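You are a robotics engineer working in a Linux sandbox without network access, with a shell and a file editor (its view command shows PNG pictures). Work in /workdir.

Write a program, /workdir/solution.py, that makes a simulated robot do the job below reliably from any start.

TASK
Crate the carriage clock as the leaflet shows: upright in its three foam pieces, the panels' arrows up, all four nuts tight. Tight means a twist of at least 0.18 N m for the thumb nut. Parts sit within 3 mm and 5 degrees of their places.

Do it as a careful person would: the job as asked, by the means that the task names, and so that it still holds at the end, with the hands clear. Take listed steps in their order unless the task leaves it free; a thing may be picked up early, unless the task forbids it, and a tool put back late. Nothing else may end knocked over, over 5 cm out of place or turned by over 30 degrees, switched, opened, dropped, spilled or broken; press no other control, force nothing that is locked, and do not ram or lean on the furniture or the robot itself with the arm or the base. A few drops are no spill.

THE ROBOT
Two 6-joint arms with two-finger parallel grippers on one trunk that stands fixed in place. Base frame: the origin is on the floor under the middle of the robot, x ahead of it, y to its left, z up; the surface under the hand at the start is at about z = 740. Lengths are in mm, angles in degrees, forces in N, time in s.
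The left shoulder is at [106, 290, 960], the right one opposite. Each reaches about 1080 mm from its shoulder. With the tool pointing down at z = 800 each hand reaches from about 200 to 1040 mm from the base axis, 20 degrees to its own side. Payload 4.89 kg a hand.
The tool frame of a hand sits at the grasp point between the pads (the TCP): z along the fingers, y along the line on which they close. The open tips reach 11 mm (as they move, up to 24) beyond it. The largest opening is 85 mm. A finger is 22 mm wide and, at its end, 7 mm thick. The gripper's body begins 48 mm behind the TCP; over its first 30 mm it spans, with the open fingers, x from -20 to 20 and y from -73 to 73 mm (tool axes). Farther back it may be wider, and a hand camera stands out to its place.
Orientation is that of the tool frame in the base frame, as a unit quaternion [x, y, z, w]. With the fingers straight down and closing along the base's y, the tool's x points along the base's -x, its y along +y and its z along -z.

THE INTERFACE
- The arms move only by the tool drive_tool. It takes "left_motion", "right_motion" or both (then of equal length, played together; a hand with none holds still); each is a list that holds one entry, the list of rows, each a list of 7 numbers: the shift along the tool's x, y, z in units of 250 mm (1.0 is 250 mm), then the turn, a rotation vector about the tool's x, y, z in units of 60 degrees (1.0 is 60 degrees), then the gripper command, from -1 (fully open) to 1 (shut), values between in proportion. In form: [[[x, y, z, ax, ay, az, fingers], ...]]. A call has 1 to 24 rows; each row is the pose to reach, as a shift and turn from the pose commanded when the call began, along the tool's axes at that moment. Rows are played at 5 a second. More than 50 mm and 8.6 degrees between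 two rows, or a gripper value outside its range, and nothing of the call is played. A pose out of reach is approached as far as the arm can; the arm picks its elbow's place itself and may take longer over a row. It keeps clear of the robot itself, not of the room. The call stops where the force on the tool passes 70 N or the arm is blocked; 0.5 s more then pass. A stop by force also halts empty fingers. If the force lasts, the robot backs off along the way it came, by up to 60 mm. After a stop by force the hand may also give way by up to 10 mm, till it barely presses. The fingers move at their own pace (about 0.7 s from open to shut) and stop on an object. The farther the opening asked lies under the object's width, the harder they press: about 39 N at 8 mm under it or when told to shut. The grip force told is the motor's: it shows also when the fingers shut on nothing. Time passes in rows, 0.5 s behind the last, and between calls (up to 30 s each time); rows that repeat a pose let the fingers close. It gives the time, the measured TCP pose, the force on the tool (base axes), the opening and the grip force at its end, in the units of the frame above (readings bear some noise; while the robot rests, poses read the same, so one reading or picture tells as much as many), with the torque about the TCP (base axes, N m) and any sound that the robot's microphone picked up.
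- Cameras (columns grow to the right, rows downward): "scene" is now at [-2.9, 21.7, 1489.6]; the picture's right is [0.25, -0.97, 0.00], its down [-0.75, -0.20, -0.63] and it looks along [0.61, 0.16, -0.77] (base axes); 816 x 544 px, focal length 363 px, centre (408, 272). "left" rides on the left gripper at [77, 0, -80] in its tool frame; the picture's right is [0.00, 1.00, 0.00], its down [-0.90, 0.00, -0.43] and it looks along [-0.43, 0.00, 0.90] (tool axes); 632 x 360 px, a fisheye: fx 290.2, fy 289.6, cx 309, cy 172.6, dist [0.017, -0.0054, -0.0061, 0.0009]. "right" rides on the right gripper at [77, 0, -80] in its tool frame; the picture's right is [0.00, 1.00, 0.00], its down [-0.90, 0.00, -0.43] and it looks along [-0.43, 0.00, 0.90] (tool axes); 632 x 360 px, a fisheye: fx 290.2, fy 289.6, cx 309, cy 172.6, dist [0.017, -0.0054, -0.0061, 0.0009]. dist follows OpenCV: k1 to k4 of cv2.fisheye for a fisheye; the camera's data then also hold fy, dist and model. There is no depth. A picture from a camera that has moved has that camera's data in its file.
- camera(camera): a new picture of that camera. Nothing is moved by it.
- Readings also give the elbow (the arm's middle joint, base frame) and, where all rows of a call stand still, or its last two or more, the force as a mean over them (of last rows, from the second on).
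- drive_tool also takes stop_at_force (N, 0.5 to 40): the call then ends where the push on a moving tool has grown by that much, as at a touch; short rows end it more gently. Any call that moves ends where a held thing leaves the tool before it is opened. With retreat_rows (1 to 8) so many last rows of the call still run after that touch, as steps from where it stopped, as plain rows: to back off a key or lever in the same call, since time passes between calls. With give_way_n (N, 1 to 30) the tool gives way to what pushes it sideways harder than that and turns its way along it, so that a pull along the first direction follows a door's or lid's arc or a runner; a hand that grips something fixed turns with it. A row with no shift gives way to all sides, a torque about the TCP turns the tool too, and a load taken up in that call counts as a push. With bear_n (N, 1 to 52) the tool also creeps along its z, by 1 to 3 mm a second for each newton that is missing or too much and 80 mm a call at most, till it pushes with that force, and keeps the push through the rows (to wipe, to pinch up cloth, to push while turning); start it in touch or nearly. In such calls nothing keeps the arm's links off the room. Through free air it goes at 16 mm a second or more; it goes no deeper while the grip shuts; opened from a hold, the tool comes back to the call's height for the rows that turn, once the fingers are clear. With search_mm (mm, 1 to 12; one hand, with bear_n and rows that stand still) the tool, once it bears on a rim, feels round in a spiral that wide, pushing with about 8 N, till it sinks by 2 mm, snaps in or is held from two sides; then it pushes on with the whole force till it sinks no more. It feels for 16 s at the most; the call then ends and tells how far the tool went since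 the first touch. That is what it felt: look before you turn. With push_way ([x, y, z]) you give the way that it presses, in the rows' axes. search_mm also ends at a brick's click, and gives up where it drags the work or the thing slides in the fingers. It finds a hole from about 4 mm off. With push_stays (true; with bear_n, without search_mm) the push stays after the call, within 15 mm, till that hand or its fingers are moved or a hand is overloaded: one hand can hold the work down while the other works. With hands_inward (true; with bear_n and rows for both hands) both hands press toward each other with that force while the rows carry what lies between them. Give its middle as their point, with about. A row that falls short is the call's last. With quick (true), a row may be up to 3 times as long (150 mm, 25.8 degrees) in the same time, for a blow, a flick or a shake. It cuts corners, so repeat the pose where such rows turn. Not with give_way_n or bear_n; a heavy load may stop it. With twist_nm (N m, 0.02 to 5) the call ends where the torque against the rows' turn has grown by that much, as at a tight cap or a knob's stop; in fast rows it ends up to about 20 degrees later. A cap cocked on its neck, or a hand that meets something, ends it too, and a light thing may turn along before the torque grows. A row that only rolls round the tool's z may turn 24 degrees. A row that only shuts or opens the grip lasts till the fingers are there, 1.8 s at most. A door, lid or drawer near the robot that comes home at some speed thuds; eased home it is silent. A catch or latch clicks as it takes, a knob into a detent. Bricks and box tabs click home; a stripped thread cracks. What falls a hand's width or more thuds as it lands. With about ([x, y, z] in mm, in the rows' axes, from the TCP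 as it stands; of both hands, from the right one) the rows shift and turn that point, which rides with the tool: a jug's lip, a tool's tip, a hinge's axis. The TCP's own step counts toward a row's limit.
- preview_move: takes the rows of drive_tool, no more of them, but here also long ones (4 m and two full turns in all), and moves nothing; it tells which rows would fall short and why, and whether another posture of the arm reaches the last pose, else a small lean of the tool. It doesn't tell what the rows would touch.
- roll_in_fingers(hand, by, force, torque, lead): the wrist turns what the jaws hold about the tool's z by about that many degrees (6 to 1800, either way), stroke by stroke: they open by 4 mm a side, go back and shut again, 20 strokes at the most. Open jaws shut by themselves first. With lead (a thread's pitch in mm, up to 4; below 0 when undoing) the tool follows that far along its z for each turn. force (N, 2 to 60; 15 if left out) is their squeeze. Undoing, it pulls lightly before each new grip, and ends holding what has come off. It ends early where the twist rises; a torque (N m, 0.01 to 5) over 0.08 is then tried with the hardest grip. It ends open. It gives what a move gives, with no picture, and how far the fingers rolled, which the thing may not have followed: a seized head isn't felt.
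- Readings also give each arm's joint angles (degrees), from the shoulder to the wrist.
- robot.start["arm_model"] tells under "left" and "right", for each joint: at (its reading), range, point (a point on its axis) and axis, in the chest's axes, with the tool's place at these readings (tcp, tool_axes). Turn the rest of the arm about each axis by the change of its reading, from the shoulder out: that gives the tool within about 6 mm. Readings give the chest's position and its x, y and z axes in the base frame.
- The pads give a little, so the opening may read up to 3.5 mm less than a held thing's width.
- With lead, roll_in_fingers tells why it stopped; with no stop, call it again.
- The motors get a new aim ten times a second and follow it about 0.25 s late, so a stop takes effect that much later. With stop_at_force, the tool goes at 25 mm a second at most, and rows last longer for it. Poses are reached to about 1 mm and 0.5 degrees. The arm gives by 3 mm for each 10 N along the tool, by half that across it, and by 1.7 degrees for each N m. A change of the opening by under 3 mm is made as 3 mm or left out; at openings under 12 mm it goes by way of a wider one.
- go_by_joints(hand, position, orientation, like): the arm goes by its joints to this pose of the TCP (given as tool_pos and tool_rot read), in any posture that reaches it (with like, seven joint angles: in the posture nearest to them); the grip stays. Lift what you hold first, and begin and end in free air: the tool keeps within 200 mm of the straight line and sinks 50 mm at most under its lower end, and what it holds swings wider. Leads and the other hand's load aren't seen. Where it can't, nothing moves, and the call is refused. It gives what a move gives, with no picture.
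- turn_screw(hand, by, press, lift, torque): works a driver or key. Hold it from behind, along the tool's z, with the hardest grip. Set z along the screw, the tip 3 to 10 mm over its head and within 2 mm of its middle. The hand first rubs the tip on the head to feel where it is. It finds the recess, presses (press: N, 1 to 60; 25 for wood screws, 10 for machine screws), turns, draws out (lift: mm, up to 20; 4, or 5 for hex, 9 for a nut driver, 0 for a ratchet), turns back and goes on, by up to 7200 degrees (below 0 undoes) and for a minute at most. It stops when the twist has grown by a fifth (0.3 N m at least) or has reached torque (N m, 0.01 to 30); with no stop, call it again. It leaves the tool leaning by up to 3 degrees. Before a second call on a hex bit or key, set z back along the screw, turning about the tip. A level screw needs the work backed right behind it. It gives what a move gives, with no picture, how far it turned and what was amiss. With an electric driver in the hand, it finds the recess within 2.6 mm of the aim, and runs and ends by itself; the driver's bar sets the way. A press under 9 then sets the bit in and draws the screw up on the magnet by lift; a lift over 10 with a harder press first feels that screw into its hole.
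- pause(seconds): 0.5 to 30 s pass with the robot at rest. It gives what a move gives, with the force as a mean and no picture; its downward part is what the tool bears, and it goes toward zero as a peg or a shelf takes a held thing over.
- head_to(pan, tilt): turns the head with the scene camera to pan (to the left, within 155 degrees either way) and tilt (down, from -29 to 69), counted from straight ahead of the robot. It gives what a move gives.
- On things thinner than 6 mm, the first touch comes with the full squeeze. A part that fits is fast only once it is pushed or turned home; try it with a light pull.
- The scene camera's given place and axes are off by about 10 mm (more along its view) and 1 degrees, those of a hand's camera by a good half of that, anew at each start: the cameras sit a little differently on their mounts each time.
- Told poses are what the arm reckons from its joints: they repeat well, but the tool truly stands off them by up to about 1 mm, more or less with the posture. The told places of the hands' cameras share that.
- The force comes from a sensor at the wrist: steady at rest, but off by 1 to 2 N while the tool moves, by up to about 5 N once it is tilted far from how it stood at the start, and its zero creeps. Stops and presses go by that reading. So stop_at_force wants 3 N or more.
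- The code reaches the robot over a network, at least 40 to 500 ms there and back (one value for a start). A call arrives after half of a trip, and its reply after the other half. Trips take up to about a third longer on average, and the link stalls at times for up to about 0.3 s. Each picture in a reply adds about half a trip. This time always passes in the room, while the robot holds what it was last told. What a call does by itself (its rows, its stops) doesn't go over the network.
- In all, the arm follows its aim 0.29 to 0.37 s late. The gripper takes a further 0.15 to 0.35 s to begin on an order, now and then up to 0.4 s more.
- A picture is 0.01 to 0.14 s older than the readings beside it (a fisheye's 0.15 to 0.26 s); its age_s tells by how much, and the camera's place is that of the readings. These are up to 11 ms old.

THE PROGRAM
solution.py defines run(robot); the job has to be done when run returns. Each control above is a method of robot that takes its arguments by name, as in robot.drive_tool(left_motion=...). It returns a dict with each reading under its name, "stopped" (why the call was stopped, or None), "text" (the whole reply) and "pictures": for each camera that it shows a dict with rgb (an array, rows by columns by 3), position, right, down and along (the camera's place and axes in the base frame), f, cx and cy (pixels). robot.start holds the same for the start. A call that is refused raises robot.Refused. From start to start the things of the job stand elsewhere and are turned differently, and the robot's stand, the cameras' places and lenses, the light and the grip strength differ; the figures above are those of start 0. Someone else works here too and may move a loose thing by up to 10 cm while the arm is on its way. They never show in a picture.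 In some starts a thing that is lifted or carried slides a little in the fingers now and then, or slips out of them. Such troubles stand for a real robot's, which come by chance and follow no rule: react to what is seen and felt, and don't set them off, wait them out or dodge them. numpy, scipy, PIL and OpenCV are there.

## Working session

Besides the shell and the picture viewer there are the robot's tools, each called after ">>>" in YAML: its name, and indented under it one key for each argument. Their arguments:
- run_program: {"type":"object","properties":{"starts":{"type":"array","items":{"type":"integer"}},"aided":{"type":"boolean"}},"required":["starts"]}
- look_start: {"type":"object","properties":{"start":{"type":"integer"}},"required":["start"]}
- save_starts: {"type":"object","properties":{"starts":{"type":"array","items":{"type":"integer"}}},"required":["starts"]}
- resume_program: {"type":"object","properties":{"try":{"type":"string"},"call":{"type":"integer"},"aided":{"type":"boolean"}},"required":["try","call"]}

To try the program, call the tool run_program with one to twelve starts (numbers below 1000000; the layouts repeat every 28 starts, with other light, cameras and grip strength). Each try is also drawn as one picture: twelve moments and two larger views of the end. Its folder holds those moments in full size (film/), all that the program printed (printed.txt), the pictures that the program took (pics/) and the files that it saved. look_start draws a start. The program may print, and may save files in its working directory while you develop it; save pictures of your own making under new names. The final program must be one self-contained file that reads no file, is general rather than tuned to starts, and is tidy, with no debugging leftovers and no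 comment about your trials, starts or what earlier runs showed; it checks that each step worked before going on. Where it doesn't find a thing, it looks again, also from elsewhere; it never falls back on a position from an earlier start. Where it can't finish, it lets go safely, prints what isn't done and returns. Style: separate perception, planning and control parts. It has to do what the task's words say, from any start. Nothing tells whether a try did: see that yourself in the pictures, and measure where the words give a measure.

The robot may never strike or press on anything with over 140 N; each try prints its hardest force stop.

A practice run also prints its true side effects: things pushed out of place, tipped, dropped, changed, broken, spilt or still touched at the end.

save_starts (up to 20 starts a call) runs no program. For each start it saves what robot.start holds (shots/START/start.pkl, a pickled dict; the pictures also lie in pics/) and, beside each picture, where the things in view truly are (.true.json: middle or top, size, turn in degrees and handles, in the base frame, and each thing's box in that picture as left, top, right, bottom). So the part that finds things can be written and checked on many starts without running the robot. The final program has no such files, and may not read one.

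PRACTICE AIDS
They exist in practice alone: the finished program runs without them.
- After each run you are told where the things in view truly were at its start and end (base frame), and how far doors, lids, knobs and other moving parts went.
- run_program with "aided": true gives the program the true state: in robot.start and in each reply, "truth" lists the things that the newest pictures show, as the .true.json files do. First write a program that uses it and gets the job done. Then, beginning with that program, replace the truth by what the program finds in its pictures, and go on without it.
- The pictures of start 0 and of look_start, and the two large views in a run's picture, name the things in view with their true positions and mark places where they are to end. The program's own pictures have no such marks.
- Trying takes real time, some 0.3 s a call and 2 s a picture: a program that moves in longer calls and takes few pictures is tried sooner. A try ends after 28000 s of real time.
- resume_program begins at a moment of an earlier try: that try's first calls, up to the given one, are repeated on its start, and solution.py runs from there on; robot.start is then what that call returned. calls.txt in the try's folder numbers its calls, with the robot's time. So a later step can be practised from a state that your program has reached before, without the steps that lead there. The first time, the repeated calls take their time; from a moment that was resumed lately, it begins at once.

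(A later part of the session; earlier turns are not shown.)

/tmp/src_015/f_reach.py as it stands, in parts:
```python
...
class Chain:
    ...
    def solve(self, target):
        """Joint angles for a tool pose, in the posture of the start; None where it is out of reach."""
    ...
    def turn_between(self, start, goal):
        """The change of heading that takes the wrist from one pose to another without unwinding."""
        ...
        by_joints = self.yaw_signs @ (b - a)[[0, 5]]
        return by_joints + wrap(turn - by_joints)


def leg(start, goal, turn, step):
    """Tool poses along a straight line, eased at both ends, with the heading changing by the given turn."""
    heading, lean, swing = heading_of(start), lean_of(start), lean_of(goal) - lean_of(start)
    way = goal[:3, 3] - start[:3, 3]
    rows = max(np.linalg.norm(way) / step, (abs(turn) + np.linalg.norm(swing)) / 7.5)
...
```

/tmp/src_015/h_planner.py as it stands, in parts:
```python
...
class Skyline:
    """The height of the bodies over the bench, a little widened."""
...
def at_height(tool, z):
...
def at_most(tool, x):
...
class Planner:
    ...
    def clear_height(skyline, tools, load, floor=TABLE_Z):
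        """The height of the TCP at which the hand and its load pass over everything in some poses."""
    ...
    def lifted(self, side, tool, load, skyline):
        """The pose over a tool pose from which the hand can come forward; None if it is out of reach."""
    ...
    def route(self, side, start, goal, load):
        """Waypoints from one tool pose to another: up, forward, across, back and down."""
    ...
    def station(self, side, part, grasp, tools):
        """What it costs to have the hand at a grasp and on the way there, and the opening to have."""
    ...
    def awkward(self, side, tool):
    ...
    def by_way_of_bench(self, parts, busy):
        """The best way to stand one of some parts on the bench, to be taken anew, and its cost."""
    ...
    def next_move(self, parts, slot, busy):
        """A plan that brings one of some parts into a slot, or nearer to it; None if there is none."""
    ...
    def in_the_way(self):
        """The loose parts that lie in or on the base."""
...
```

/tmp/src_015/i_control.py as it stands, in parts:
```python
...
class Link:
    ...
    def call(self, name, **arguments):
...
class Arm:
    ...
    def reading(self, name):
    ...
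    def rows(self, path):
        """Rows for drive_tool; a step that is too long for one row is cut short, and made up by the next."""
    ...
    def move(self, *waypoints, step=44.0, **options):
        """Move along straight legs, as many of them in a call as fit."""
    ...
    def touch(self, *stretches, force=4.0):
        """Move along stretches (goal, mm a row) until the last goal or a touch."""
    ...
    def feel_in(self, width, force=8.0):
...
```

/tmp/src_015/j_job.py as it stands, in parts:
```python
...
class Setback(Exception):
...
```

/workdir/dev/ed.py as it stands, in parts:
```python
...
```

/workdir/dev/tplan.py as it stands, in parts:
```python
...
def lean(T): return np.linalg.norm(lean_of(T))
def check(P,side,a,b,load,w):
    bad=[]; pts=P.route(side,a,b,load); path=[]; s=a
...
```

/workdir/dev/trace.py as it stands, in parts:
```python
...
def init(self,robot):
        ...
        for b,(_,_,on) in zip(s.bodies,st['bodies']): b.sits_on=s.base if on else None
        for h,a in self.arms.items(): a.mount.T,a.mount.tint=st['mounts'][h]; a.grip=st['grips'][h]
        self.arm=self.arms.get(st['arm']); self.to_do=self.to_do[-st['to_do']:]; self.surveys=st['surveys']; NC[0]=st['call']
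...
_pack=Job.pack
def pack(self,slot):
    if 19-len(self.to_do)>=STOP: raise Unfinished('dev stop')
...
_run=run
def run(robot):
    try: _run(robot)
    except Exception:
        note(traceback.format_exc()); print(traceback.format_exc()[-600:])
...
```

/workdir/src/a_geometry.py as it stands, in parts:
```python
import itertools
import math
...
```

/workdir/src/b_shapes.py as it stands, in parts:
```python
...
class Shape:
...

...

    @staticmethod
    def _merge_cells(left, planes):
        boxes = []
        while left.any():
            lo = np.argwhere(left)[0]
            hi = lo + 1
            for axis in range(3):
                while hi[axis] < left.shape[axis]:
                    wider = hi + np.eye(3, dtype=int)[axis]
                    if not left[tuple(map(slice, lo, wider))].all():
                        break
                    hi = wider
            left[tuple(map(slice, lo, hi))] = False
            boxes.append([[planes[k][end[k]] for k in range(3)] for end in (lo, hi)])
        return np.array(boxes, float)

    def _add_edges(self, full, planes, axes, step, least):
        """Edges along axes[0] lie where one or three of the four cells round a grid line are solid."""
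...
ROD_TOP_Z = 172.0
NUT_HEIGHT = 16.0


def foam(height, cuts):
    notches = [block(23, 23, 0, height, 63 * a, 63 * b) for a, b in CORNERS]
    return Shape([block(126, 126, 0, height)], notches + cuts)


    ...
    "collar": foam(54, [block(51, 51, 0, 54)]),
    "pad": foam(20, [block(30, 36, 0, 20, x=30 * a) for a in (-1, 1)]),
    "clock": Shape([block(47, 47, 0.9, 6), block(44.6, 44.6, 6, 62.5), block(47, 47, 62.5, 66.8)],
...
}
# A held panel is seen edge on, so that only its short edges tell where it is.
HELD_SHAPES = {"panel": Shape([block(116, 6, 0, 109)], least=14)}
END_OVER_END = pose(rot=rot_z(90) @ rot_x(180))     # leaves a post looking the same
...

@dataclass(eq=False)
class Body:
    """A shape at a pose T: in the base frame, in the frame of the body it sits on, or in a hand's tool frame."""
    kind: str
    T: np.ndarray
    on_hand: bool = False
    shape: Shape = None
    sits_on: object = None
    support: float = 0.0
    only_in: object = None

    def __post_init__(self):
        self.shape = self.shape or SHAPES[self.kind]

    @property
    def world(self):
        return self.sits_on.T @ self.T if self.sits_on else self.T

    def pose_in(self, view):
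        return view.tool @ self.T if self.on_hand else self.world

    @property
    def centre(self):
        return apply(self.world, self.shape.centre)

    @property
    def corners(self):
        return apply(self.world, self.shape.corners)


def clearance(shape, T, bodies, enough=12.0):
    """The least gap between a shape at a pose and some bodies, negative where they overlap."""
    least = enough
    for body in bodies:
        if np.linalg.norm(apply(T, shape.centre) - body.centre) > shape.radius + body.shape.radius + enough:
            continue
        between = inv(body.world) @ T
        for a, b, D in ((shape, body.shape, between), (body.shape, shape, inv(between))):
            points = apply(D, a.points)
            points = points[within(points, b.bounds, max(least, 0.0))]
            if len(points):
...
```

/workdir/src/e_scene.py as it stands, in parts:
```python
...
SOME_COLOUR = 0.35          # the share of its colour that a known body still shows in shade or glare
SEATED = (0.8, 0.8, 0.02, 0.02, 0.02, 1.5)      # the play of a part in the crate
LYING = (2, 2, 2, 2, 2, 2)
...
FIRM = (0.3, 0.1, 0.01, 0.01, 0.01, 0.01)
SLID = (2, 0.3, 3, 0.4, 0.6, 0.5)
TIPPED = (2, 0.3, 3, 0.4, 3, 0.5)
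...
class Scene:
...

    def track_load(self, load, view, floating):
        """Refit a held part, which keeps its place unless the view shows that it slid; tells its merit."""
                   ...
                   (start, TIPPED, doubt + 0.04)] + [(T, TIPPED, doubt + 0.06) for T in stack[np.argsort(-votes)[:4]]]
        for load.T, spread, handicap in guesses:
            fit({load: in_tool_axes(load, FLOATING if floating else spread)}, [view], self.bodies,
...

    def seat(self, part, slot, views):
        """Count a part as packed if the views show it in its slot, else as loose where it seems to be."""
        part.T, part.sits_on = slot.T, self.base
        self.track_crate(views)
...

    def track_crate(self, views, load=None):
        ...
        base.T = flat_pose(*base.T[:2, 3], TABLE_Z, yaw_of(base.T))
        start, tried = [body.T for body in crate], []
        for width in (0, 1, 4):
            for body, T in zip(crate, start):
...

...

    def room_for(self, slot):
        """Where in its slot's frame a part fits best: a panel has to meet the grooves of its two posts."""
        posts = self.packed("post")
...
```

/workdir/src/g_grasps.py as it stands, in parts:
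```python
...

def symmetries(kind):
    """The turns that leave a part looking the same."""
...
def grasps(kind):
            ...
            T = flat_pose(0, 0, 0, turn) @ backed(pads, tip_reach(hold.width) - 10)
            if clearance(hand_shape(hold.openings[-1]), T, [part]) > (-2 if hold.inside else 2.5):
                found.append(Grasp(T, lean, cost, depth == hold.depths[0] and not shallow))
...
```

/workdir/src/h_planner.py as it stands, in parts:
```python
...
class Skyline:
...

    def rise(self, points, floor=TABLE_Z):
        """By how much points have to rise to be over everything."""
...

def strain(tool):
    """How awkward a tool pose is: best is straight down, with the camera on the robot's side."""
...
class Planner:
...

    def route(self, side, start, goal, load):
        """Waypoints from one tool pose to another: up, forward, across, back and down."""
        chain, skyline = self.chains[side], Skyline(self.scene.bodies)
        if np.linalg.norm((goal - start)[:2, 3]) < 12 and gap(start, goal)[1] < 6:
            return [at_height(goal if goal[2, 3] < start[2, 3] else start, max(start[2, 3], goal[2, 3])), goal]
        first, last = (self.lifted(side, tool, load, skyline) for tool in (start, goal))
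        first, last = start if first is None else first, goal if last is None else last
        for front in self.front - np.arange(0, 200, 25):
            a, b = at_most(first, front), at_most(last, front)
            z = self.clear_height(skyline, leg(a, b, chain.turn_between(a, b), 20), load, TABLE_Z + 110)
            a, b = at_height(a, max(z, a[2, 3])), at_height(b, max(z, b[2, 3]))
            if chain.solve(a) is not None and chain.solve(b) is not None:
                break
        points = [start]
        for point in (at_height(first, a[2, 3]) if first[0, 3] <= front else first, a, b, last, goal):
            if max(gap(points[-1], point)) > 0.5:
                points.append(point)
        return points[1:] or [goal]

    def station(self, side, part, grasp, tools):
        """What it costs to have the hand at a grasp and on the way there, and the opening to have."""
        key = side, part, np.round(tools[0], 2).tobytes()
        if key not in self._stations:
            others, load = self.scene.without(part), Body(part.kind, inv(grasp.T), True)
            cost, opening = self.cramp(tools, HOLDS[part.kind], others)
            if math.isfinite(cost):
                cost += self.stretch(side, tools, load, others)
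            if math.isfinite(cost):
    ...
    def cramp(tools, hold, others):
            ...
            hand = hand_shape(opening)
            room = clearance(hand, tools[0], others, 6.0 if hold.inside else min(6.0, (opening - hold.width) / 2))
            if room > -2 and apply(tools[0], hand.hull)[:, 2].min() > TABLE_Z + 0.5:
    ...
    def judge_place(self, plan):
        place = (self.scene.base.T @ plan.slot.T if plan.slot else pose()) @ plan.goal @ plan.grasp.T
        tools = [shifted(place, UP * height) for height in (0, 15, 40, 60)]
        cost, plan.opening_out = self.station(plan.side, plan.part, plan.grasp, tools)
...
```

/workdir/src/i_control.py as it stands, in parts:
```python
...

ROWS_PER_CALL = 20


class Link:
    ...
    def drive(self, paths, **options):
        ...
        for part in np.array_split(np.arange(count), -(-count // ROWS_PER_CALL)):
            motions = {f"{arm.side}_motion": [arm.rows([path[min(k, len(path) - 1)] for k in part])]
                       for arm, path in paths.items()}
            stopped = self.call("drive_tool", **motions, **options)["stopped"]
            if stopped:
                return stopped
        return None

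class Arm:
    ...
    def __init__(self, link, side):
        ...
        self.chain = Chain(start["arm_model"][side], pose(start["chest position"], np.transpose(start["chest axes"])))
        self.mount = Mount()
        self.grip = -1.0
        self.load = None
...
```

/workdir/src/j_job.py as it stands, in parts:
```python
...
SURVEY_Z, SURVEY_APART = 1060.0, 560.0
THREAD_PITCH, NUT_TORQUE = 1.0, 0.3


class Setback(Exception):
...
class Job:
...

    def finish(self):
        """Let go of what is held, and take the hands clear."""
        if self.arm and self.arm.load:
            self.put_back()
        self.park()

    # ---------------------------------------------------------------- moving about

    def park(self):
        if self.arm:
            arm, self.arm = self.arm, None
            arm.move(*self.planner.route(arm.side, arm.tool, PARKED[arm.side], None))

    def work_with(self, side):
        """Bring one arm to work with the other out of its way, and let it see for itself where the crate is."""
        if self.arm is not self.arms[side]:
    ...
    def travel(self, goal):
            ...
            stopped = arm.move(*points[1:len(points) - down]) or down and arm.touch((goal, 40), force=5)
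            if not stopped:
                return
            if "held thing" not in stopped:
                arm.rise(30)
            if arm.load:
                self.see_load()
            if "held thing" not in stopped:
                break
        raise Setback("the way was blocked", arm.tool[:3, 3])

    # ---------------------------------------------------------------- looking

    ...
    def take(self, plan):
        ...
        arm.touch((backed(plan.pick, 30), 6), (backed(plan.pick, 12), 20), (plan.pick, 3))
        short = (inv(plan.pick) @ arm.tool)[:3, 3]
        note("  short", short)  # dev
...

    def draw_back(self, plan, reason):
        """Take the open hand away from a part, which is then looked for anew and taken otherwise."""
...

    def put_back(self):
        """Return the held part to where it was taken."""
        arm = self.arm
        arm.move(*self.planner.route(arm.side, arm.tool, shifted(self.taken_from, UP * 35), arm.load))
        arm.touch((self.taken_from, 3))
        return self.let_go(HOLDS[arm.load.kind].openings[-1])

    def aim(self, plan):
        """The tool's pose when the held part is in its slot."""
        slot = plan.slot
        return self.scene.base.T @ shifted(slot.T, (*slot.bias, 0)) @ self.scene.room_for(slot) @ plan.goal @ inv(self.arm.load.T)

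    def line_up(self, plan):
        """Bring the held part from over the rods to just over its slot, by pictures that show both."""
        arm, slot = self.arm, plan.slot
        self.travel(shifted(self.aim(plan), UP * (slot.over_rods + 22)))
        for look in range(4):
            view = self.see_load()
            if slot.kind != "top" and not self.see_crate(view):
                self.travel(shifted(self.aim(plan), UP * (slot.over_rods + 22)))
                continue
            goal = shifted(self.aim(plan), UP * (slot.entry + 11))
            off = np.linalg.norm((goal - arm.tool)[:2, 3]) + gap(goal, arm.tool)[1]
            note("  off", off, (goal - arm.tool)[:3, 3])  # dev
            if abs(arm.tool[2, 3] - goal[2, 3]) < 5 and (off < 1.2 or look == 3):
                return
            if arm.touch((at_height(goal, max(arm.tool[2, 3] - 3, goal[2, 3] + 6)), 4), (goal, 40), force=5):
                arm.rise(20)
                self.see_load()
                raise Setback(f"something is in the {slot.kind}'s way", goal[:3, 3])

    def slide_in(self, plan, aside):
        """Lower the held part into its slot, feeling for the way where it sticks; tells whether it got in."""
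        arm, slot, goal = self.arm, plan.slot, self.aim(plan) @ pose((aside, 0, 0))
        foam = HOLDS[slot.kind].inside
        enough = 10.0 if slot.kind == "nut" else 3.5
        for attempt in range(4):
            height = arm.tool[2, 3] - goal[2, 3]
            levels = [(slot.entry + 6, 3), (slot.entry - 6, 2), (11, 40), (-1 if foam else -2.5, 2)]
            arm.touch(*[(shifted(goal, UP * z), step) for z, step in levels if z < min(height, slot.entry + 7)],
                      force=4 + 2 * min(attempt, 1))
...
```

```bash
cd /workdir && cat > /tmp/e1.py <<'E'
from ed import *
B='/workdir/src/b_shapes.py'
sub(B,'''def foam(height, cuts):
    notches = [block(23, 23, 0, height, 63 * a, 63 * b) for a, b in CORNERS]
    return Shape([block(126, 126, 0, height)], notches + cuts)
''','''PAD_HOLES = [block(30, 36, 0, 20, x=30 * a) for a in (-1, 1)]


def foam(height, cuts, squashed=1.0):
    notches = [block(23, 23, 0, height, 63 * a, 63 * b) for a, b in CORNERS]
    scale = (squashed, squashed, 1, 1, 1, 1)
    return Shape(np.multiply([block(126, 126, 0, height)], scale), np.multiply(notches + cuts, scale))
''')
sub(B,'NUT_HEIGHT = 16.0\n\n\nPAD','NUT_HEIGHT = 16.0\nPAD')
sub(B,'foam(20, [block(30, 36, 0, 20, x=30 * a) for a in (-1, 1)])','foam(20, PAD_HOLES)')
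sub(B,'''# A held panel is seen edge on, so that only its short edges tell where it is.
HELD_SHAPES = {"panel": Shape([block(116, 6, 0, 109)], least=14)}''','''# A held panel is seen edge on, so that only its short edges tell where it is; a held pad is squashed.
HELD_SHAPES = {"panel": Shape([block(116, 6, 0, 109)], least=14), "pad": foam(20, PAD_HOLES, 0.9)}''')
sub(B,'''    sits_on: object = None
''','''    sits_on: object = None
    seat: np.ndarray = None       # where it belongs on that body
''')

sub(E,'SEATED = (0.8, 0.8, 0.02, 0.02, 0.02, 1.5)','SEATED = (0.6, 0.6, 0.02, 0.02, 0.02, 1.5)')
sub(E,'''SLID = (2, 0.3, 3,''','''SANK = (0.7, 0.2, 2.5, 0.3, 0.1, 0.3)
SLID = (2, 0.3, 3,''')
between(E,'    def track_load(','        for load.T, spread, handicap','''    @staticmethod
    def slips(load, view):
        """Guesses at how a held part lies, each with its spread and with the merit that it has to gain."""
        start, doubt, down = load.T, LOOKS[load.kind].doubt, -view.tool[2, :3]
        if load.kind == "panel":
            return [(start, FIRM, 0)] + [(shifted(start, drop * down), SANK, doubt) for drop in (0, 4, 8)]
        slips = grid_points((0, -5, 5, -10, 10), (0, -5, 5, 10), (0, -6, 6, -12, 12, -20, 20))
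        pivot = pose((0, 0, tip_reach(view.opening) - 10))
        stack = pivot @ poses(slips[:, [0, 0, 1]] * (1, 0, 1), spin(slips[:, 2:] * (0, 1, 0))) @ inv(pivot) @ start
        votes = edge_votes(load.shape, view.tool @ stack, view, 400)[0]
        return [(start, FIRM, 0), (start, SLID, doubt / 2), (shifted(start, 5 * down), SLID, doubt),
                (start, TIPPED, doubt + 0.04)] + [(T, TIPPED, doubt + 0.06) for T in stack[np.argsort(-votes)[:4]]]

    def track_load(self, load, view, floating):
        """Refit a held part, which keeps its place unless the view shows that it slid; tells its merit."""
        start, doubt, tried = load.T, LOOKS[load.kind].doubt, []
''')
sub(E,'for load.T, spread, handicap in guesses:','for load.T, spread, handicap in self.slips(load, view):')
sub(E,'part.T, part.sits_on = slot.T, self.base','part.T, part.seat, part.sits_on = slot.T, slot.T, self.base')
sub(E,'''        start, tried = [body.T for body in crate], []
''','''        start, tried = [base.T] + [blend(part.seat, part.T, 0.5) for part in packed], []
''')
between(E,'\n    def room_for(','','')

between(G,'@dataclass(eq=False)\nclass Slot','def symmetries','''@dataclass(eq=False)
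class Slot:
    """A part's place in the base's frame, whose y points away from the robot."""
    kind: str
    T: np.ndarray
    ledges: tuple                 # the heights over its seat at which the part may meet a rim, from the top down
    play: tuple = (3.0, 5.0)      # how far off and turned it may sit, so that the next parts still fit
    bias: tuple = (0.0, 0.0)      # where to aim within its play
    push: float = 4.0             # the force that slides it in
    release: float = 0.0          # the height at which it is let go, where the fingers can't follow it

    @property
    def entry(self):
        return self.ledges[0]

    @property
    def over_rods(self):
        """The height over its seat at which the part is level with the rods' ends."""
        return ROD_TOP_Z - self.T[2, 3] - SHAPES[self.kind].bounds[0, 2]

    @property
    def asides(self):
        """Shifts at which a part that sticks may find its way; those away from the foam come first."""
        outward = math.degrees(math.atan2(self.T[1, 3], self.T[0, 3]))
        rings = ((1.5, (0, 60, -60, 120, -120, 180)), (2.8, (30, -30, 90, -90, 150, -150)))
        return [rot_z(outward + angle) @ (radius, 0, 0) for radius, angles in rings for angle in angles]


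def leaflet():
    """The places in the leaflet's order; of like ones, those far from the robot come first."""
    corners = [(k, *ROD_XY[k]) for k in (3, 2, 0, 1)]
    sides = [(0, ROD_OFFSET, 0), (-ROD_OFFSET, 0, 90), (ROD_OFFSET, 0, 90), (0, -ROD_OFFSET, 0)]
    return [Slot("cradle", flat_pose(0, 0, DECK_Z), (10,), (1.2, 0.9)),
            Slot("clock", flat_pose(0, 0, 38), (22,)),
            Slot("collar", flat_pose(0, 0, 60), (53, 45), (1.4, 1.0), release=7),
            *[Slot("post", flat_pose(x, y, 81, 90 * k), (146, 88, 34, 8), bias=0.4 * np.sign((x, y)), push=9)
              for k, x, y in corners],
            *[Slot("panel", flat_pose(x, y, DECK_Z, yaw), (110, 88, 34), (2.5, 2.5), push=6) for x, y, yaw in sides],
            Slot("pad", flat_pose(0, 0, 114), (22,)),
            Slot("top", flat_pose(0, 0, 136), (36,)),
            *[Slot("bar", flat_pose(0, y, 142), (30,)) for y in (ROD_OFFSET, -ROD_OFFSET)],
            *[Slot("nut", flat_pose(x, y, 154), (18,)) for _, x, y in corners]]


def panel_by_corner(end, outward, aside, height, tilt, swing=0.0):
    """A panel's pose in its slot's frame, given by one lower corner: the other one is raised by the tilt."""
    corner = pose((end * SHAPES["panel"].bounds[1, 0], 0, 0))
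    return corner @ pose((end * outward, aside, height), rot_z(swing) @ rot_y(end * tilt)) @ inv(corner)


@dataclass
class Hold:
    """How a kind of part is taken. Foam is held at its holes and lightly, so that it keeps its shape."""
    width: float          # the opening while it is held
    openings: tuple       # on the way in and out
    top: float            # the height of the face that the fingers reach over
    depths: tuple         # and how far they do
    turns: tuple          # directions of the closing axis
    leans: tuple = (0, 15, 30)
    slides: tuple = (0,)  # along the part, from its middle
    shallow: tuple = (0,)  # of a leaning hand: toward its own side of the part
    soft: bool = False
    lift: float = 4.0     # a pull that lifts it, and nothing that it may hang on


QUARTERS, HALVES, ANY_TURN = (0, 90, 180, 270), (0, 180), tuple(range(0, 360, 15))
HOLDS = {
    "cradle": Hold(41, (15,), 34, (17,), QUARTERS, soft=True, lift=5.5),
    "collar": Hold(41, (20,), 54, (13,), QUARTERS, soft=True, lift=5.5),
    "pad": Hold(26, (44,), 20, (15,), (90, 270), (0, 15), soft=True, lift=5.5),
    "clock": Hold(48, (68, 58), 67, (30, 45), QUARTERS, (0, 15, 30, 45), shallow=(0, 10), lift=7.0),
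    "post": Hold(30, (48, 38), 55, (19, 35, 50, 66), QUARTERS, (0, 10, 20, 30, 40, 50, 60, 75, 90),
                 shallow=(0, 7, 15)),
    "panel": Hold(6, (22, 14), 109, (19,), HALVES, (0, 10, 20, 30), (0, -20, 20)),
    "top": Hold(18, (36,), 20, (12.5,), HALVES, lift=5.0),
    "bar": Hold(24, (42, 32), 12, (10,), HALVES, slides=(0, -25, 25)),
    "nut": Hold(27, (44, 35), NUT_HEIGHT, (13.5, 10), ANY_TURN, (0, 15, 30, 45), shallow=(0, 4)),
}


''')
sub(G,'(-2 if hold.inside else 2.5)','(-2 if hold.soft else 2.5)')
sub(H,'6.0 if hold.inside else','6.0 if hold.soft else')
sub(H,'''        place = (self.scene.base.T @ plan.slot.T if plan.slot else pose()) @ plan.goal @ plan.grasp.T
''','''        frame = shifted(self.scene.base.T @ plan.slot.T, UP * plan.slot.release) if plan.slot else pose()
        place = frame @ plan.goal @ plan.grasp.T
''')
between(H,'    def route(','    def station(','''    def route(self, side, start, goal, load):
        """Waypoints from one tool pose to another: up, forward, across, back and down."""
        chain, skyline = self.chains[side], Skyline(self.scene.bodies)
        if np.linalg.norm((goal - start)[:2, 3]) < 12 and gap(start, goal)[1] < 6:
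            return [at_height(goal if goal[2, 3] < start[2, 3] else start, max(start[2, 3], goal[2, 3])), goal]
        first, last = (self.lifted(side, tool, load, skyline) for tool in (start, goal))
        first, last = start if first is None else first, goal if last is None else last
        routes = []
        for inset, share in itertools.product(range(0, 200, 40), (1, 0.5, 0)):
            a, b = (at_most(righted(tool, share), self.front - inset) for tool in (first, last))
            across = leg(a, b, chain.turn_between(a, b), 20)
            if share < 1:
                across += leg(first, a, 0, 20) + leg(b, last, 0, 20)
            z = self.clear_height(skyline, across, load, TABLE_Z + 110)
            a, b = at_height(a, max(z, a[2, 3])), at_height(b, max(z, b[2, 3]))
            rise, sink = (at_height(tool, over[2, 3]) if share < 1 or tool[0, 3] <= self.front - inset else tool
                          for tool, over in ((first, a), (last, b)))
            points = [start]
            for point in (rise, a, b, sink, goal):
                if max(gap(points[-1], point)) > 0.5:
                    points.append(point)
            routes.append((chain.misses(points), points[1:] or [goal]))
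            if not routes[-1][0]:
                break
        return min(routes, key=lambda route: route[0])[1]

''')
sub(H,'def strain(tool):','''def righted(tool, share):
    """A tool pose with only a share of its lean."""
    return tool_pose(tool[:3, 3], heading_of(tool), share * lean_of(tool))


def strain(tool):''')
F='/workdir/src/f_reach.py'
sub(F,'''        return by_joints + wrap(turn - by_joints)
''','''        return by_joints + wrap(turn - by_joints)

    def misses(self, waypoints):
        """How many poses on the way along some waypoints are out of reach."""
        legs = [leg(a, b, self.turn_between(a, b), 44.0) for a, b in zip(waypoints, waypoints[1:])]
        return sum(self.solve(tool) is None for tools in legs for tool in tools[::-2])
''')

sub(I,'ROWS_PER_CALL = 20\n','ROWS_PER_CALL = 20\nFELL_SHORT, LOAD_LEFT = "the arm fell short", "held thing left"\n')
sub(I,'''            motions = {f"{arm.side}_motion": [arm.rows([path[min(k, len(path) - 1)] for k in part])]
                       for arm, path in paths.items()}
            stopped = self.call("drive_tool", **motions, **options)["stopped"]
            if stopped:
                return stopped
''','''            pieces = {arm: [path[min(k, len(path) - 1)] for k in part] for arm, path in paths.items()}
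            motions = {f"{arm.side}_motion": [arm.rows(piece)] for arm, piece in pieces.items()}
            stopped = self.call("drive_tool", **motions, **options)["stopped"]
            if stopped:
                return stopped
            if "bear_n" not in options and any(max(gap(arm.tool, piece[-1])) > 9 for arm, piece in pieces.items()):
                return FELL_SHORT
''')
sub(I,'''        self.mount = Mount()
''','''        self.posture = list(self.reading("joint angles"))
        self.mount = Mount()
''')
sub(I,'''    def rise(self''','''    def peck(self, goals, force, step, slack):
        """Go down to some poses in turn, each from just over the last touch; gives the first that is nearly reached."""
        for goal in goals:
            self.touch((at_height(goal, self.tool[2, 3] + 2.5), 2), (goal, step), force=force)
            note("  peck", self.tool[2, 3] - goal[2, 3])  # dev
            if self.tool[2, 3] < goal[2, 3] + slack:
                return goal
        return None

    def unwind(self):
        """Go by the joints to the middle of the arm's reach, into the posture of the start."""
        with contextlib.suppress(self.link.robot.Refused):
            self.link.call("go_by_joints", hand=self.side, position=(self.chain.home + UP * 80).tolist(),
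                           orientation=Rotation.from_matrix(DOWN).as_quat().tolist(), like=self.posture)

    def rise(self''')
sub('/workdir/src/a_geometry.py','import itertools','import contextlib\nimport itertools')
E
dev/py /tmp/e1.py && grep -n "inside" src/[e-j]*.py | head -20
```

```text
src/e_scene.py:95:        return points[inside_share(points[:, None], self.bodies, 9.0) == 0]
src/e_scene.py:110:        covered = inside_share(spots[:, None], self.bodies, 10.0) > 0
src/f_reach.py:60:                inside = (joints > self.low + self.MARGINS) & (joints < self.high - self.MARGINS)
src/f_reach.py:61:                return joints if inside.all() else None
src/h_planner.py:304:        inside = Body("room", self.scene.base.T, shape=Shape([block(166, 166, DECK_Z - 4, ROD_TOP_Z)]))
src/h_planner.py:306:                and clearance(part.shape, part.T, [inside]) < 3]
src/j_job.py:134:        worth = self.scene.track_load(arm.load, view, hold.inside)
src/j_job.py:135:        if not (worth > GONE if hold.inside else abs(arm.opening - hold.width) < 4):
src/j_job.py:172:        arm.set_opening(hold.width if hold.inside else 0)
src/j_job.py:253:        foam = HOLDS[slot.kind].inside
```

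```bash
cd /workdir && cat > /tmp/e2.py <<'E'
from ed import *
sub(J,'THREAD_PITCH, NUT_TORQUE = 1.0, 0.3\n','''THREAD_PITCH, NUT_TORQUE = 1.0, 0.3
GROOVE_PECKS = (0, 1.1, -1.1, 0, 2.2, -2.2, 3.3, -3.3)       # across a groove, which has 1 mm to spare each way
''')
between(J,'    def finish(','    def work_with(','''    def finish(self):
        """Let go of what is held, and take the hands clear."""
        if self.arm and self.arm.load:
            self.put_back()
        with contextlib.suppress(Setback):
            self.park()

    # ---------------------------------------------------------------- moving about

    def park(self):
        if self.arm:
            self.travel(PARKED[self.arm.side])
            self.arm = None

''')
between(J,'            if not stopped:\n                return\n            if "held thing"','        raise Setback("the way was blocked"','''            if not stopped:
                return
            if stopped == FELL_SHORT:
                arm.rise(70)
                arm.unwind()
            elif LOAD_LEFT not in stopped:
                arm.rise(30)
                break
            if arm.load:
                self.see_load()
''')
sub(J,'view, hold.inside)','view, hold.soft)')
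sub(J,'GONE if hold.inside','GONE if hold.soft')
between(J,'        short = (inv(plan.pick)','    def draw_back(','''        short = twist_between(plan.pick, arm.tool)
        note("  short", short)  # dev
        if np.linalg.norm(short[:3]) > 4:
            self.draw_back(plan, f"the fingers did not get to the {part.kind}")
        arm.set_opening(hold.width if hold.soft else 0)
        if abs(arm.opening - hold.width) > 4:
            arm.set_opening(plan.opening_in)
            self.draw_back(plan, f"the fingers did not close on the {part.kind}")
        in_hand = inv(plan.grasp.T @ twist_pose(short * (1, 0, 1, 0, 1, 0)))
        arm.load = Body(part.kind, in_hand, True, HELD_SHAPES.get(part.kind))
        self.taken_from = arm.tool @ in_hand

    def lift(self, plan):
        """Lift what was taken over everything, unless something else hangs on it."""
        arm, part, start = self.arm, plan.part, self.arm.tool
        over = self.planner.lifted(arm.side, start, arm.load, Skyline(self.scene.without(part)))
        stopped = arm.touch((shifted(start, UP * 40) if over is None else over, 30), force=HOLDS[part.kind].lift)
        if stopped and stopped != FELL_SHORT and LOAD_LEFT not in stopped:
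            arm.touch((start, 4), force=8)
            arm.set_opening(plan.opening_in)
            arm.load = None
            self.draw_back(plan, f"the {part.kind} is caught")
        self.scene.bodies.remove(part)
        self.see_load()

''')
between(J,'    def put_back(','    def check(','''    def put_back(self):
        """Return the held part to where it was taken."""
        arm = self.arm
        goal = self.taken_from @ inv(arm.load.T)
        arm.move(*self.planner.route(arm.side, arm.tool, shifted(goal, UP * 60), arm.load))
        arm.touch((shifted(goal, UP * 12), 20), (shifted(goal, -UP * 3), 1.5))
        self.let_go(HOLDS[arm.load.kind].openings[-1])

    # ---------------------------------------------------------------- putting in

    def aim(self, plan, in_slot=pose()):
        """The tool's pose when the held part is in its slot, or at a pose in the slot's frame."""
        slot = plan.slot
        return self.scene.base.T @ shifted(slot.T, (*slot.bias, 0)) @ in_slot @ plan.goal @ inv(self.arm.load.T)

    def line_up(self, plan):
        """Bring the held part from over the rods to just over its slot, by pictures that show both."""
        arm, slot = self.arm, plan.slot
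        self.travel(shifted(self.aim(plan), UP * (slot.over_rods + 22)))
        for look in range(4):
            view = self.see_load()
            if slot.kind != "top" and not self.see_crate(view):
                self.travel(shifted(self.aim(plan), UP * (slot.over_rods + 22)))
                continue
            goal = shifted(self.aim(plan), UP * (slot.entry + 11))
            off = np.linalg.norm((goal - arm.tool)[:2, 3]) + gap(goal, arm.tool)[1]
            note("  off", off, (goal - arm.tool)[:3, 3])  # dev
            if abs(arm.tool[2, 3] - goal[2, 3]) < 5 and (off < 2.5 or look >= 2):
                return
            if arm.touch((at_height(goal, max(arm.tool[2, 3] - 3, goal[2, 3] + 6)), 4), (goal, 40), force=5):
                arm.rise(20)
                break
        self.see_load()
        raise Setback(f"something is in the {slot.kind}'s way", self.scene.base.T[:3, 3])

    def lower(self, slot, goal):
        """Lower the held part, slowly past each ledge; tells how far over the goal it stopped."""
        arm, end = self.arm, slot.release or -2.5
        levels = [level for ledge in slot.ledges for level in ((ledge + 4, 40), (ledge - 3, 1.5))] + [(6, 40)]
        height = arm.tool[2, 3] - goal[2, 3]
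        stretches = [(z, step) for z, step in levels if end < z < height] + [(end, 40 if slot.release else 1.5)]
        arm.touch(*[(shifted(goal, UP * z), step) for z, step in stretches], force=slot.push)
        note("  height", arm.tool[2, 3] - goal[2, 3])  # dev
        return arm.tool[2, 3] - goal[2, 3]

    def slide_in(self, plan, goal):
        """Lower the held part to its seat, pecking round for the way where it sticks; tells whether it got there."""
        arm, slot, stuck_at = self.arm, plan.slot, math.inf
        for _ in range(10):
            height = self.lower(slot, goal)
            if height < slot.release + 3:
                return True
            if height > stuck_at - 1.5:
                self.see_load()
                goal = at_height(goal, self.aim(plan)[2, 3])
                height, depth = arm.tool[2, 3] - goal[2, 3], 3 + slot.push / 2
                if height < slot.release + 3:
                    return True
                bottom = max(height - depth, -2.5)
                ways = [shifted(goal, self.scene.base.T[:3, :3] @ aside + UP * bottom) for aside in slot.asides]
                way = arm.peck(ways, slot.push, 1.5, height - bottom - 2.5)
                if way is None:
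                    return height < slot.release + 7
                goal, height = at_height(way, goal[2, 3]), math.inf
            stuck_at = height
        return False

    def start_panel(self, plan):
        """Feel one lower corner of a panel into its groove, then the other; gives the tool's pose at the seat."""
        arm, top = self.arm, plan.slot.entry
        end = min((1, -1), key=lambda end: self.planner.awkward(arm.side, self.aim(plan, panel_by_corner(end, 0, 0, top, 6))))

        def by_corner(*where):
            return self.aim(plan, panel_by_corner(end, *where))

        arm.touch((by_corner(-2, 0, top + 4, 6), 2.5))
        first = arm.peck([by_corner(-2, aside, top - 5, 6) for aside in GROOVE_PECKS], 3, 0.7, 2)
        if first is None:
            return None
        aside = GROOVE_PECKS[first]
        arm.touch((by_corner(0.5, aside, top - 5, 4), 1.2), force=7)
        ways = [(0.5 + 0.15 * k, aside, top - 12, 4, across / 2) for k, across in enumerate(GROOVE_PECKS)]
        second = arm.peck([by_corner(*way) for way in ways], 3, 0.7, 2)
        if second is None:
            return None
        outward, swing = ways[second][0] - 0.5, ways[second][4]
        arm.touch((by_corner(outward, aside, top - 12, 0, swing), 1.5), force=plan.slot.push)
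        return by_corner(outward, aside, 0, 0, swing)

    def start_nut(self, slot, goal):
        """Set a nut on its rod, feeling round for it where it bears; tells whether it got on."""
        arm = self.arm
        self.lower(slot, goal)
        for width in (2, 3, 4):
            if arm.tool[2, 3] - goal[2, 3] > 10:
                arm.feel_in(width)
        return arm.tool[2, 3] - goal[2, 3] <= 10

    def insert(self, plan):
        """Bring the held part to its seat, or as near to it as it goes if it can't be drawn out again."""
        arm, slot = self.arm, plan.slot
        for _ in range(2):
            self.line_up(plan)
            goal = self.start_panel(plan) if slot.kind == "panel" else self.aim(plan)
            if goal is not None and (self.start_nut(slot, goal) if slot.kind == "nut" else self.slide_in(plan, goal)):
                return
            over = at_height(arm.tool, self.aim(plan)[2, 3] + slot.over_rods + 22)
            if all(arm.touch((over, 20), force=slot.push + 3) for _ in range(4)):
                return
        raise Setback(f"the {slot.kind} did not go in", self.scene.base.T[:3, 3])

    def run_down(self):
        """Turn a nut that sits on its rod until it is tight; tells whether it got so."""
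        arm = self.arm
        for call in range(5):
            reply = arm.roll(1080, THREAD_PITCH, NUT_TORQUE)
            note("  rolled", reply["text"][:400].replace("\\n", " "))  # dev
            if reply["stopped"]:
                return True
            if not call:
                arm.rise(2.5)
        return False

''')
sub(I,'''        """Go down to some poses in turn, each from just over the last touch; gives the first that is nearly reached."""
        for goal in goals:
''','''        """Go down to some poses in turn, each from just over the last touch; tells which is the first it gets near."""
        for k, goal in enumerate(goals):
''')
sub(I,'''                return goal
        return None

    def unwind''','''                return k
        return None

    def unwind''')
sub(J,'''                way = arm.peck(ways, slot.push, 1.5, height - bottom - 2.5)
                if way is None:
                    return height < slot.release + 7
                goal, height = at_height(way, goal[2, 3]), math.inf''','''                found = arm.peck(ways, slot.push, 1.5, height - bottom - 2.5)
                if found is None:
                    return height < slot.release + 7
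                goal, height = at_height(ways[found], goal[2, 3]), math.inf''')
between(J,'    def pack(','\n\ndef run(robot)','''    # ---------------------------------------------------------------- the steps

    def choose(self, slot):
        """The next move toward filling a slot; what lies in the crate is taken out first."""
        if not self.scene.loose(slot.kind):
            self.search_bench(slot.kind, rounds=1)
        parts, side = self.scene.loose(slot.kind), self.arm and self.arm.side
        inside = self.planner.in_the_way()
        others, own = [part for part in inside if part not in parts], [part for part in inside if part in parts]
        plan = (others and self.planner.by_way_of_bench(others, side)[1]
                or own and self.planner.next_move(own, slot, side) or self.planner.next_move(parts, slot, side))
        if not plan:
            raise Setback(f"no way was found to take the {slot.kind}", parts[0].centre if parts else None)
        return plan

    def pack(self, slot):
        """Fill one slot, with as many attempts as are sensible."""
        for _ in range(10):
            try:
                plan = self.choose(slot)
                self.fetch(plan)
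                if not plan.slot:
                    self.stand_on_bench(plan)
                    continue
                self.insert(plan)
                fast = slot.kind != "nut" or self.run_down()
                self.check(self.let_go(plan.opening_out), slot)
                if not fast:
                    raise Unfinished("a nut does not get tight")
                return
            except Setback as setback:
                print(f"{slot.kind}: {setback}")
                self.recover(setback, slot.kind)
        raise Unfinished(f"the {slot.kind} could not be put in")

    def recover(self, setback, kind):
        """Free the hand, and look anew at the place where a step failed."""
        if self.arm and self.arm.load:
            self.put_back()
        if self.arm and setback.place is not None:
            with contextlib.suppress(Setback):
                views = self.look_around(setback.place)
                if np.linalg.norm((setback.place - self.scene.base.centre)[:2]) < 120:
                    self.scene.track_crate(views)
                self.scene.search(views, kind)
''')
E
dev/py /tmp/e2.py && dev/mk && (dev/py dev/tplan.py $(seq 0 13) > /tmp/p1.txt 2>&1 & dev/py dev/tplan.py $(seq 14 27) > /tmp/p2.txt 2>&1; wait; cat /tmp/p1.txt /tmp/p2.txt | cut -c1-420)
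```

```text
built 2461 lines
0 39s [575 219] ^post:r c14 l55/50 h98/30 o48/48 | ^nut:l c4 l15/15 h-5/15 o44/44 | ^nut:l c4 l15/15 h28/15 o44/44
1 29s [574  94] ^post:r c13 l23/60 h89/-0 o48/48 IK2 | post:r c3 l0/0 h-83/-0 o48/48 IK2 | ^nut:l c3 l15/15 h5/0 o44/44 | ^nut:l c4 l15/15 h-58/-0 o44/44
2 20s [574  44] ^post:l c13 l50/40 h1/-0 o48/48 | ^nut:l c4 l15/15 h-66/-15 o44/44
3 47s [674 144] ^post:l c12 l40/50 h76/-0 o48/48 | ^post:l c12 l50/40 h-74/-0 o48/48 | ^nut:l c5 l15/15 h-58/-0 o44/44 | ^nut:l c13 l45/45 h32/30 o44/44
4 20s [570 203] ^post:l c12 l50/40 h83/-30 o48/48 | ^post:r c12 l49/40 h71/-0 o48/48 | ^nut:l c4 l15/15 h4/0 o44/44 | ^nut:l c5 l15/15 h-62/-0 o44/44
5 21s [574 194] ^nut:l c4 l15/15 h-4/-30 o44/44
6 14s [724  44] ^post:l c11 l37/30 h77/-0 o48/48 | ^nut:l c4 l15/15 h-12/-15 o44/44
7 19s [677   3] ^post:r c13 l40/50 h-120/30 o48/48 | ^nut:l c4 l15/15 h-3/0 o44/44
8 30s [566   4] ^post:r c11 l41/40 h21/-30 o48/48 | ^post:r c13 l40/50 h-44/-30 o38/48 | ^nut:l c4 l15/15 h2/0 o44/44
9 19s [574  94] ^nut:l c4 l15/15 h0/0 o44/44
10 41s [524 145] _post:r c20 l16/0 h-84/-0 o38/48 | ^post:l c11 l50/40 h-96/30 o48/48 | ^post:r c14 l30/60 h-0/-30 o48/48 | ^nut:l c4 l15/15 h-13/-15 o44/44 | ^nut:l c7 l15/15 h-59/-0 o44/44
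11 18s [624  44] ^post:l c12 l35/30 h92/-0 o38/48 | ^nut:l c4 l15/15 h5/0 o44/44
12 14s [624  44] ^nut:l c3 l15/15 h0/0 o44/44 | ^nut:l c3 l15/15 h-11/0 o44/44 | ^nut:l c4 l15/15 h-55/-0 o44/44
13 19s [674 144] 
14 26s [724  94] _post:r c23 l29/15 h74/-30 o48/48 | ^post:r c10 l50/40 h-30/-60 o48/48 | ^post:r c14 l45/60 h76/-30 o48/48 | panel:r c15 l20/20 h82/90 o22/22 | ^nut:l c3 l15/15 h9/-15 o44/44
15 16s [623  44] ^post:r c5 l9/10 h84/0 o38/48 | ^nut:l c3 l15/15 h-15/0 o44/44
16 17s [624  -5] ^post:r c6 l22/10 h-51/-0 o38/48 | ^nut:r c3 l15/15 h0/0 o44/44
17 13s [672  64] ^nut:l c3 l15/15 h-1/-15 o44/44 | ^nut:l c3 l15/15 h10/-15 o44/44
18 15s [624  93] ^nut:l c3 l15/15 h-2/-0 o44/44
19 20s [674 144] ^post:l c12 l40/50 h-98/0 o48/48 | ^nut:l c3 l15/15 h12/-15 o44/44 | ^nut:l c4 l15/15 h-60/-30 o44/44
20 15s [624  93] ^nut:l c4 l15/15 h-65/-15 o44/44
21 23s [574  45] ^post:l c12 l2/50 h-83/0 o48/48 | ^nut:l c4 l15/15 h15/0 o44/44
22 20s [528  59] ^nut:l c4 l15/15 h-10/-15 o44/44
23 34s [524 143] ^post:r c14 l39/60 h5/-30 o48/48 | ^nut:l c4 l15/15 h2/-0 o44/44 | ^nut:l c7 l30/30 h82/-15 o44/44
24 10s [576   0] ^nut:r c3 l15/15 h15/0 o44/44
25 19s [568 173] ^post:r c20 l44/30 h68/-0 o48/48 | ^nut:l c4 l15/15 h3/-0 o44/44
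26 25s [574 144] ^post:l c13 l30/60 h42/-0 o48/48 | ^nut:l c4 l15/15 h3/0 o44/44 | ^nut:l c4 l15/15 h-15/-0 o35/44
27 18s [524 194] ^nut:l c4 l15/15 h3/0 o44/44 | ^nut:l c4 l15/15 h6/-0 o44/44
```

```bash
cd /workdir && cat > /tmp/l1.py <<'E'
import tplan
from tplan import *
def check(P,side,a,b,load,w):
    pts=P.route(side,a,b,load); s=a; ch=CH[side]
    if ch.misses([a]+pts):
        M=ch.MARGINS.copy()
        print('route',side,[(np.int_(p[:3,3]).tolist(),int(lean(p)),int(heading_of(p))) for p in [a]+pts])
        for g in pts:
            for t in leg(s,g,ch.turn_between(s,g),45):
                ok=ch.solve(t) is not None
                ch.MARGINS=M*0-90; j=ch.solve(t); ch.MARGINS=M
                print(ok,np.int_(t[:3,3]),int(lean(t)),None if j is None else np.int_(j))
            s=g
        print(ch.low,ch.high); sys.exit()
    return []
tplan.check=check
dry(1,0)
E
dev/py /tmp/l1.py
```

```text
route right [([503, -25, 820], 22, 89), ([503, -25, 955], 22, 89), ([568, -460, 951], 59, 0), ([568, -460, 820], 59, 0)]
True [503 -25 834] 22 [ 36  27 111 149 110 -54]
True [503 -25 869] 22 [ 36  23 110 144 110 -54]
True [503 -25 903] 22 [ 36  20 108 139 110 -54]
True [503 -25 938] 22 [ 36  17 106 134 110 -54]
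True [503 -25 952] 22 [ 36  16 105 132 110 -54]
True [503 -25 955] 22 [ 36  16 105 132 110 -54]
True [505 -34 955] 23 [ 36  15 107 133 110 -53]
True [508 -57 955] 25 [ 34  13 111 138 110 -51]
True [512 -80 955] 26 [ 32  11 114 144 110 -49]
True [ 515 -103  954] 28 [ 29  10 118 149 110 -47]
True [ 518 -126  954] 30 [ 27   8 122 154 110 -45]
True [ 522 -149  954] 32 [ 24   7 125 159 109 -43]
True [ 525 -172  954] 34 [ 21   6 128 164 108 -42]
True [ 529 -195  954] 36 [ 18   5 131 170 106 -40]
True [ 532 -218  953] 38 [ 14   4 134 175 104 -39]
True [ 535 -241  953] 40 [ 11   4 137 180 101 -38]
True [ 539 -264  953] 42 [  6   4 140 185  99 -36]
True [ 542 -287  953] 44 [  2   4 142 190  95 -35]
True [ 546 -310  953] 46 [ -1   4 144 195  91 -33]
True [ 549 -333  952] 48 [ -6   5 145 200  87 -31]
True [ 552 -356  952] 50 [-11   6 147 204  83 -29]
True [ 556 -379  952] 52 [-16   8 148 208  78 -27]
True [ 559 -402  952] 54 [-22   9 149 212  73 -25]
True [ 563 -425  952] 56 [-26  11 149 215  68 -22]
True [ 566 -448  951] 58 [-31  14 149 218  63 -20]
True [ 567 -457  951] 59 [-33  15 149 220  61 -18]
True [ 568 -460  951] 59 [-34  15 149 220  61 -18]
False [ 568 -460  938] 59 [-33  18 150 224  61 -18]
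False [ 568 -460  904] 59 [-34  27 150 233  60 -18]
True [ 568 -460  870] 59 [-34  36 149 241  60 -18]
True [ 568 -460  837] 59 [-34  45 147 248  60 -18]
True [ 568 -460  823] 59 [-34  48 147 251  60 -18]
True [ 568 -460  820] 59 [-34  49 146 251  60 -18]
[-170.  -95.    2.  -66. -170. -175.] [170. 112. 164. 273. 170. 175.]
```

```bash
cd /workdir && grep "===== 8" runs/015_start17/log.txt && dev/mk 12 /workdir/runs/015_start17/state_08.pkl
```

```text
===== 8 panel call 202 t 482.4 real 735
built 2461 lines
```

>>> resume_program:
  try: "015_start17"
  call: 202

```text
start 17: the program ran to its end; ended at 508 s after 11 calls; force stops 0; side effects: cr panel1 is still touched; picture: runs/017_start17/film.png
truly, at the start (base frame, mm): crate base middle [673.0, 65.0, 826.0], turned -95.0 degrees; foam cradle middle [588.0, 260.0, 757.0], turned -101.0 degrees; foam collar middle [798.0, 464.0, 767.0], turned -177.0 degrees; foam pad middle [607.0, 417.0, 750.0], turned -86.0 degrees; carriage clock middle [712.0, 242.0, 778.0], turned 89.0 degrees; corner post middle [613.0, -74.0, 795.0], turned 12.0 degrees; side panel middle [527.0, -345.0, 800.0], turned -96.0 degrees; corner post middle [555.0, -191.0, 803.0], turned 150.0 degrees; side panel middle [567.0, -349.0, 800.0], turned -96.0 degrees; corner post middle [718.0, -301.0, 795.0], turned 3.0 degrees; side panel middle [607.0, -353.0, 800.0], turned -96.0 degrees; corner post middle [626.0, -171.0, 803.0], turned 15.0 degrees; side panel middle [647.0, -357.0, 800.0], turned -96.0 degrees; crate top middle [864.0, -318.0, 750.0], turned 96.0 degrees; clamp bar middle [688.0, -152.0, 746.0], turned -88.0 degrees; clamp bar middle [737.0, -138.0, 746.0], turned -91.0 degrees
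truly, at the end (base frame, mm): crate base middle [671.0, 65.0, 826.0], turned -96.0 degrees; foam cradle middle [671.0, 65.0, 783.0], turned -96.0 degrees; foam collar middle [670.0, 65.0, 827.0], turned -95.0 degrees; foam pad middle [607.0, 417.0, 750.0], turned -86.0 degrees; carriage clock middle [671.0, 64.0, 816.0], turned -96.0 degrees; corner post middle [610.0, 139.0, 821.0], turned -96.0 degrees; side panel middle [740.0, 58.0, 820.0], turned -95.0 degrees; corner post middle [745.0, 126.0, 821.0], turned 174.0 degrees; side panel middle [679.0, 131.0, 989.0], turned 174.0 degrees; corner post middle [597.0, 3.0, 821.0], turned -6.0 degrees; side panel middle [607.0, -353.0, 800.0], turned -96.0 degrees; corner post middle [732.0, -9.0, 821.0], turned 82.0 degrees; side panel middle [647.0, -357.0, 800.0], turned -96.0 degrees; crate top middle [864.0, -318.0, 750.0], turned 96.0 degrees; clamp bar middle [688.0, -152.0, 746.0], turned -88.0 degrees; clamp bar middle [737.0, -138.0, 746.0], turned -91.0 degrees
                          ~~~~~~~~~~~~~~^^^^^^
  File "solution.py", line 2104, in see_crate
    if self.scene.track_crate([view or self.arm.look()], self.arm.load):
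       ~~~~~~~~~~~~~~~~~~~~~~^^^^^^^^^^^^^^^^^^^^^^^^^^^^^^^^^^^^^^^^^^
  File "solution.py", line 1289, in track_crate
    start, tried = [base.T] + [blend(part.seat, part.T, 0.5) for part in packed], []
                               ~~~~~^^^^^^^^^^^^^^^^^^^^^^^^
  File "solution.py", line 104, in blend
    turn = rotvec_of(A[:3, :3].T @ B[:3, :3])
                     ~^^^^^^^^
TypeError: 'NoneType' object is not subscriptable
```

```bash
cd /workdir && dev/py - <<'E'
from ed import *
sub('/workdir/dev/trace.py',"        for h,a in self.arms.items(): a.mount.T","        for b,sl in zip(s.packed(),leaflet()): b.seat=sl.T; assert b.kind==sl.kind\n        for h,a in self.arms.items(): a.mount.T")
E
dev/mk 12 /workdir/runs/015_start17/state_08.pkl
```

```text
built 2462 lines
```

>>> resume_program:
  try: "015_start17"
  call: 202

```text
start 17: the program ran to its end; ended at 859 s after 174 calls; force stops 0; side effects: none; picture: runs/018_start17/film.png
truly, at the start (base frame, mm): crate base middle [673.0, 65.0, 826.0], turned -95.0 degrees; foam cradle middle [588.0, 260.0, 757.0], turned -101.0 degrees; foam collar middle [798.0, 464.0, 767.0], turned -177.0 degrees; foam pad middle [607.0, 417.0, 750.0], turned -86.0 degrees; carriage clock middle [712.0, 242.0, 778.0], turned 89.0 degrees; corner post middle [613.0, -74.0, 795.0], turned 12.0 degrees; side panel middle [527.0, -345.0, 800.0], turned -96.0 degrees; corner post middle [555.0, -191.0, 803.0], turned 150.0 degrees; side panel middle [567.0, -349.0, 800.0], turned -96.0 degrees; corner post middle [718.0, -301.0, 795.0], turned 3.0 degrees; side panel middle [607.0, -353.0, 800.0], turned -96.0 degrees; corner post middle [626.0, -171.0, 803.0], turned 15.0 degrees; side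 panel middle [647.0, -357.0, 800.0], turned -96.0 degrees; crate top middle [864.0, -318.0, 750.0], turned 96.0 degrees; clamp bar middle [688.0, -152.0, 746.0], turned -88.0 degrees; clamp bar middle [737.0, -138.0, 746.0], turned -91.0 degrees
truly, at the end (base frame, mm): crate base middle [671.0, 65.0, 826.0], turned -96.0 degrees; foam collar middle [670.0, 65.0, 827.0], turned -95.0 degrees; foam pad middle [672.0, 65.0, 864.0], turned 84.0 degrees; carriage clock middle [671.0, 64.0, 816.0], turned -96.0 degrees; corner post middle [610.0, 139.0, 821.0], turned -96.0 degrees; side panel middle [740.0, 58.0, 820.0], turned -95.0 degrees; corner post middle [745.0, 126.0, 821.0], turned 176.0 degrees; side panel middle [677.0, 132.0, 820.0], turned 174.0 degrees; corner post middle [597.0, 3.0, 821.0], turned -5.0 degrees; side panel middle [664.0, -3.0, 820.0], turned 175.0 degrees; corner post middle [732.0, -9.0, 821.0], turned 82.0 degrees; side panel middle [604.0, 70.0, 820.0], turned -96.0 degrees; crate top middle [864.0, -318.0, 750.0], turned 96.0 degrees; clamp bar middle [688.0, -152.0, 746.0], turned -88.0 degrees; clamp bar middle [737.0, -138.0, 746.0], turned -91.0 degrees; thumb nut middle [516.0, 152.0, 747.0], turned 159.0 degrees
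panel: the panel left the fingers
pad: the fingers did not close on the pad
Stopped: dev stop.
Not done: top, bar, bar, nut, nut, nut, nut
```

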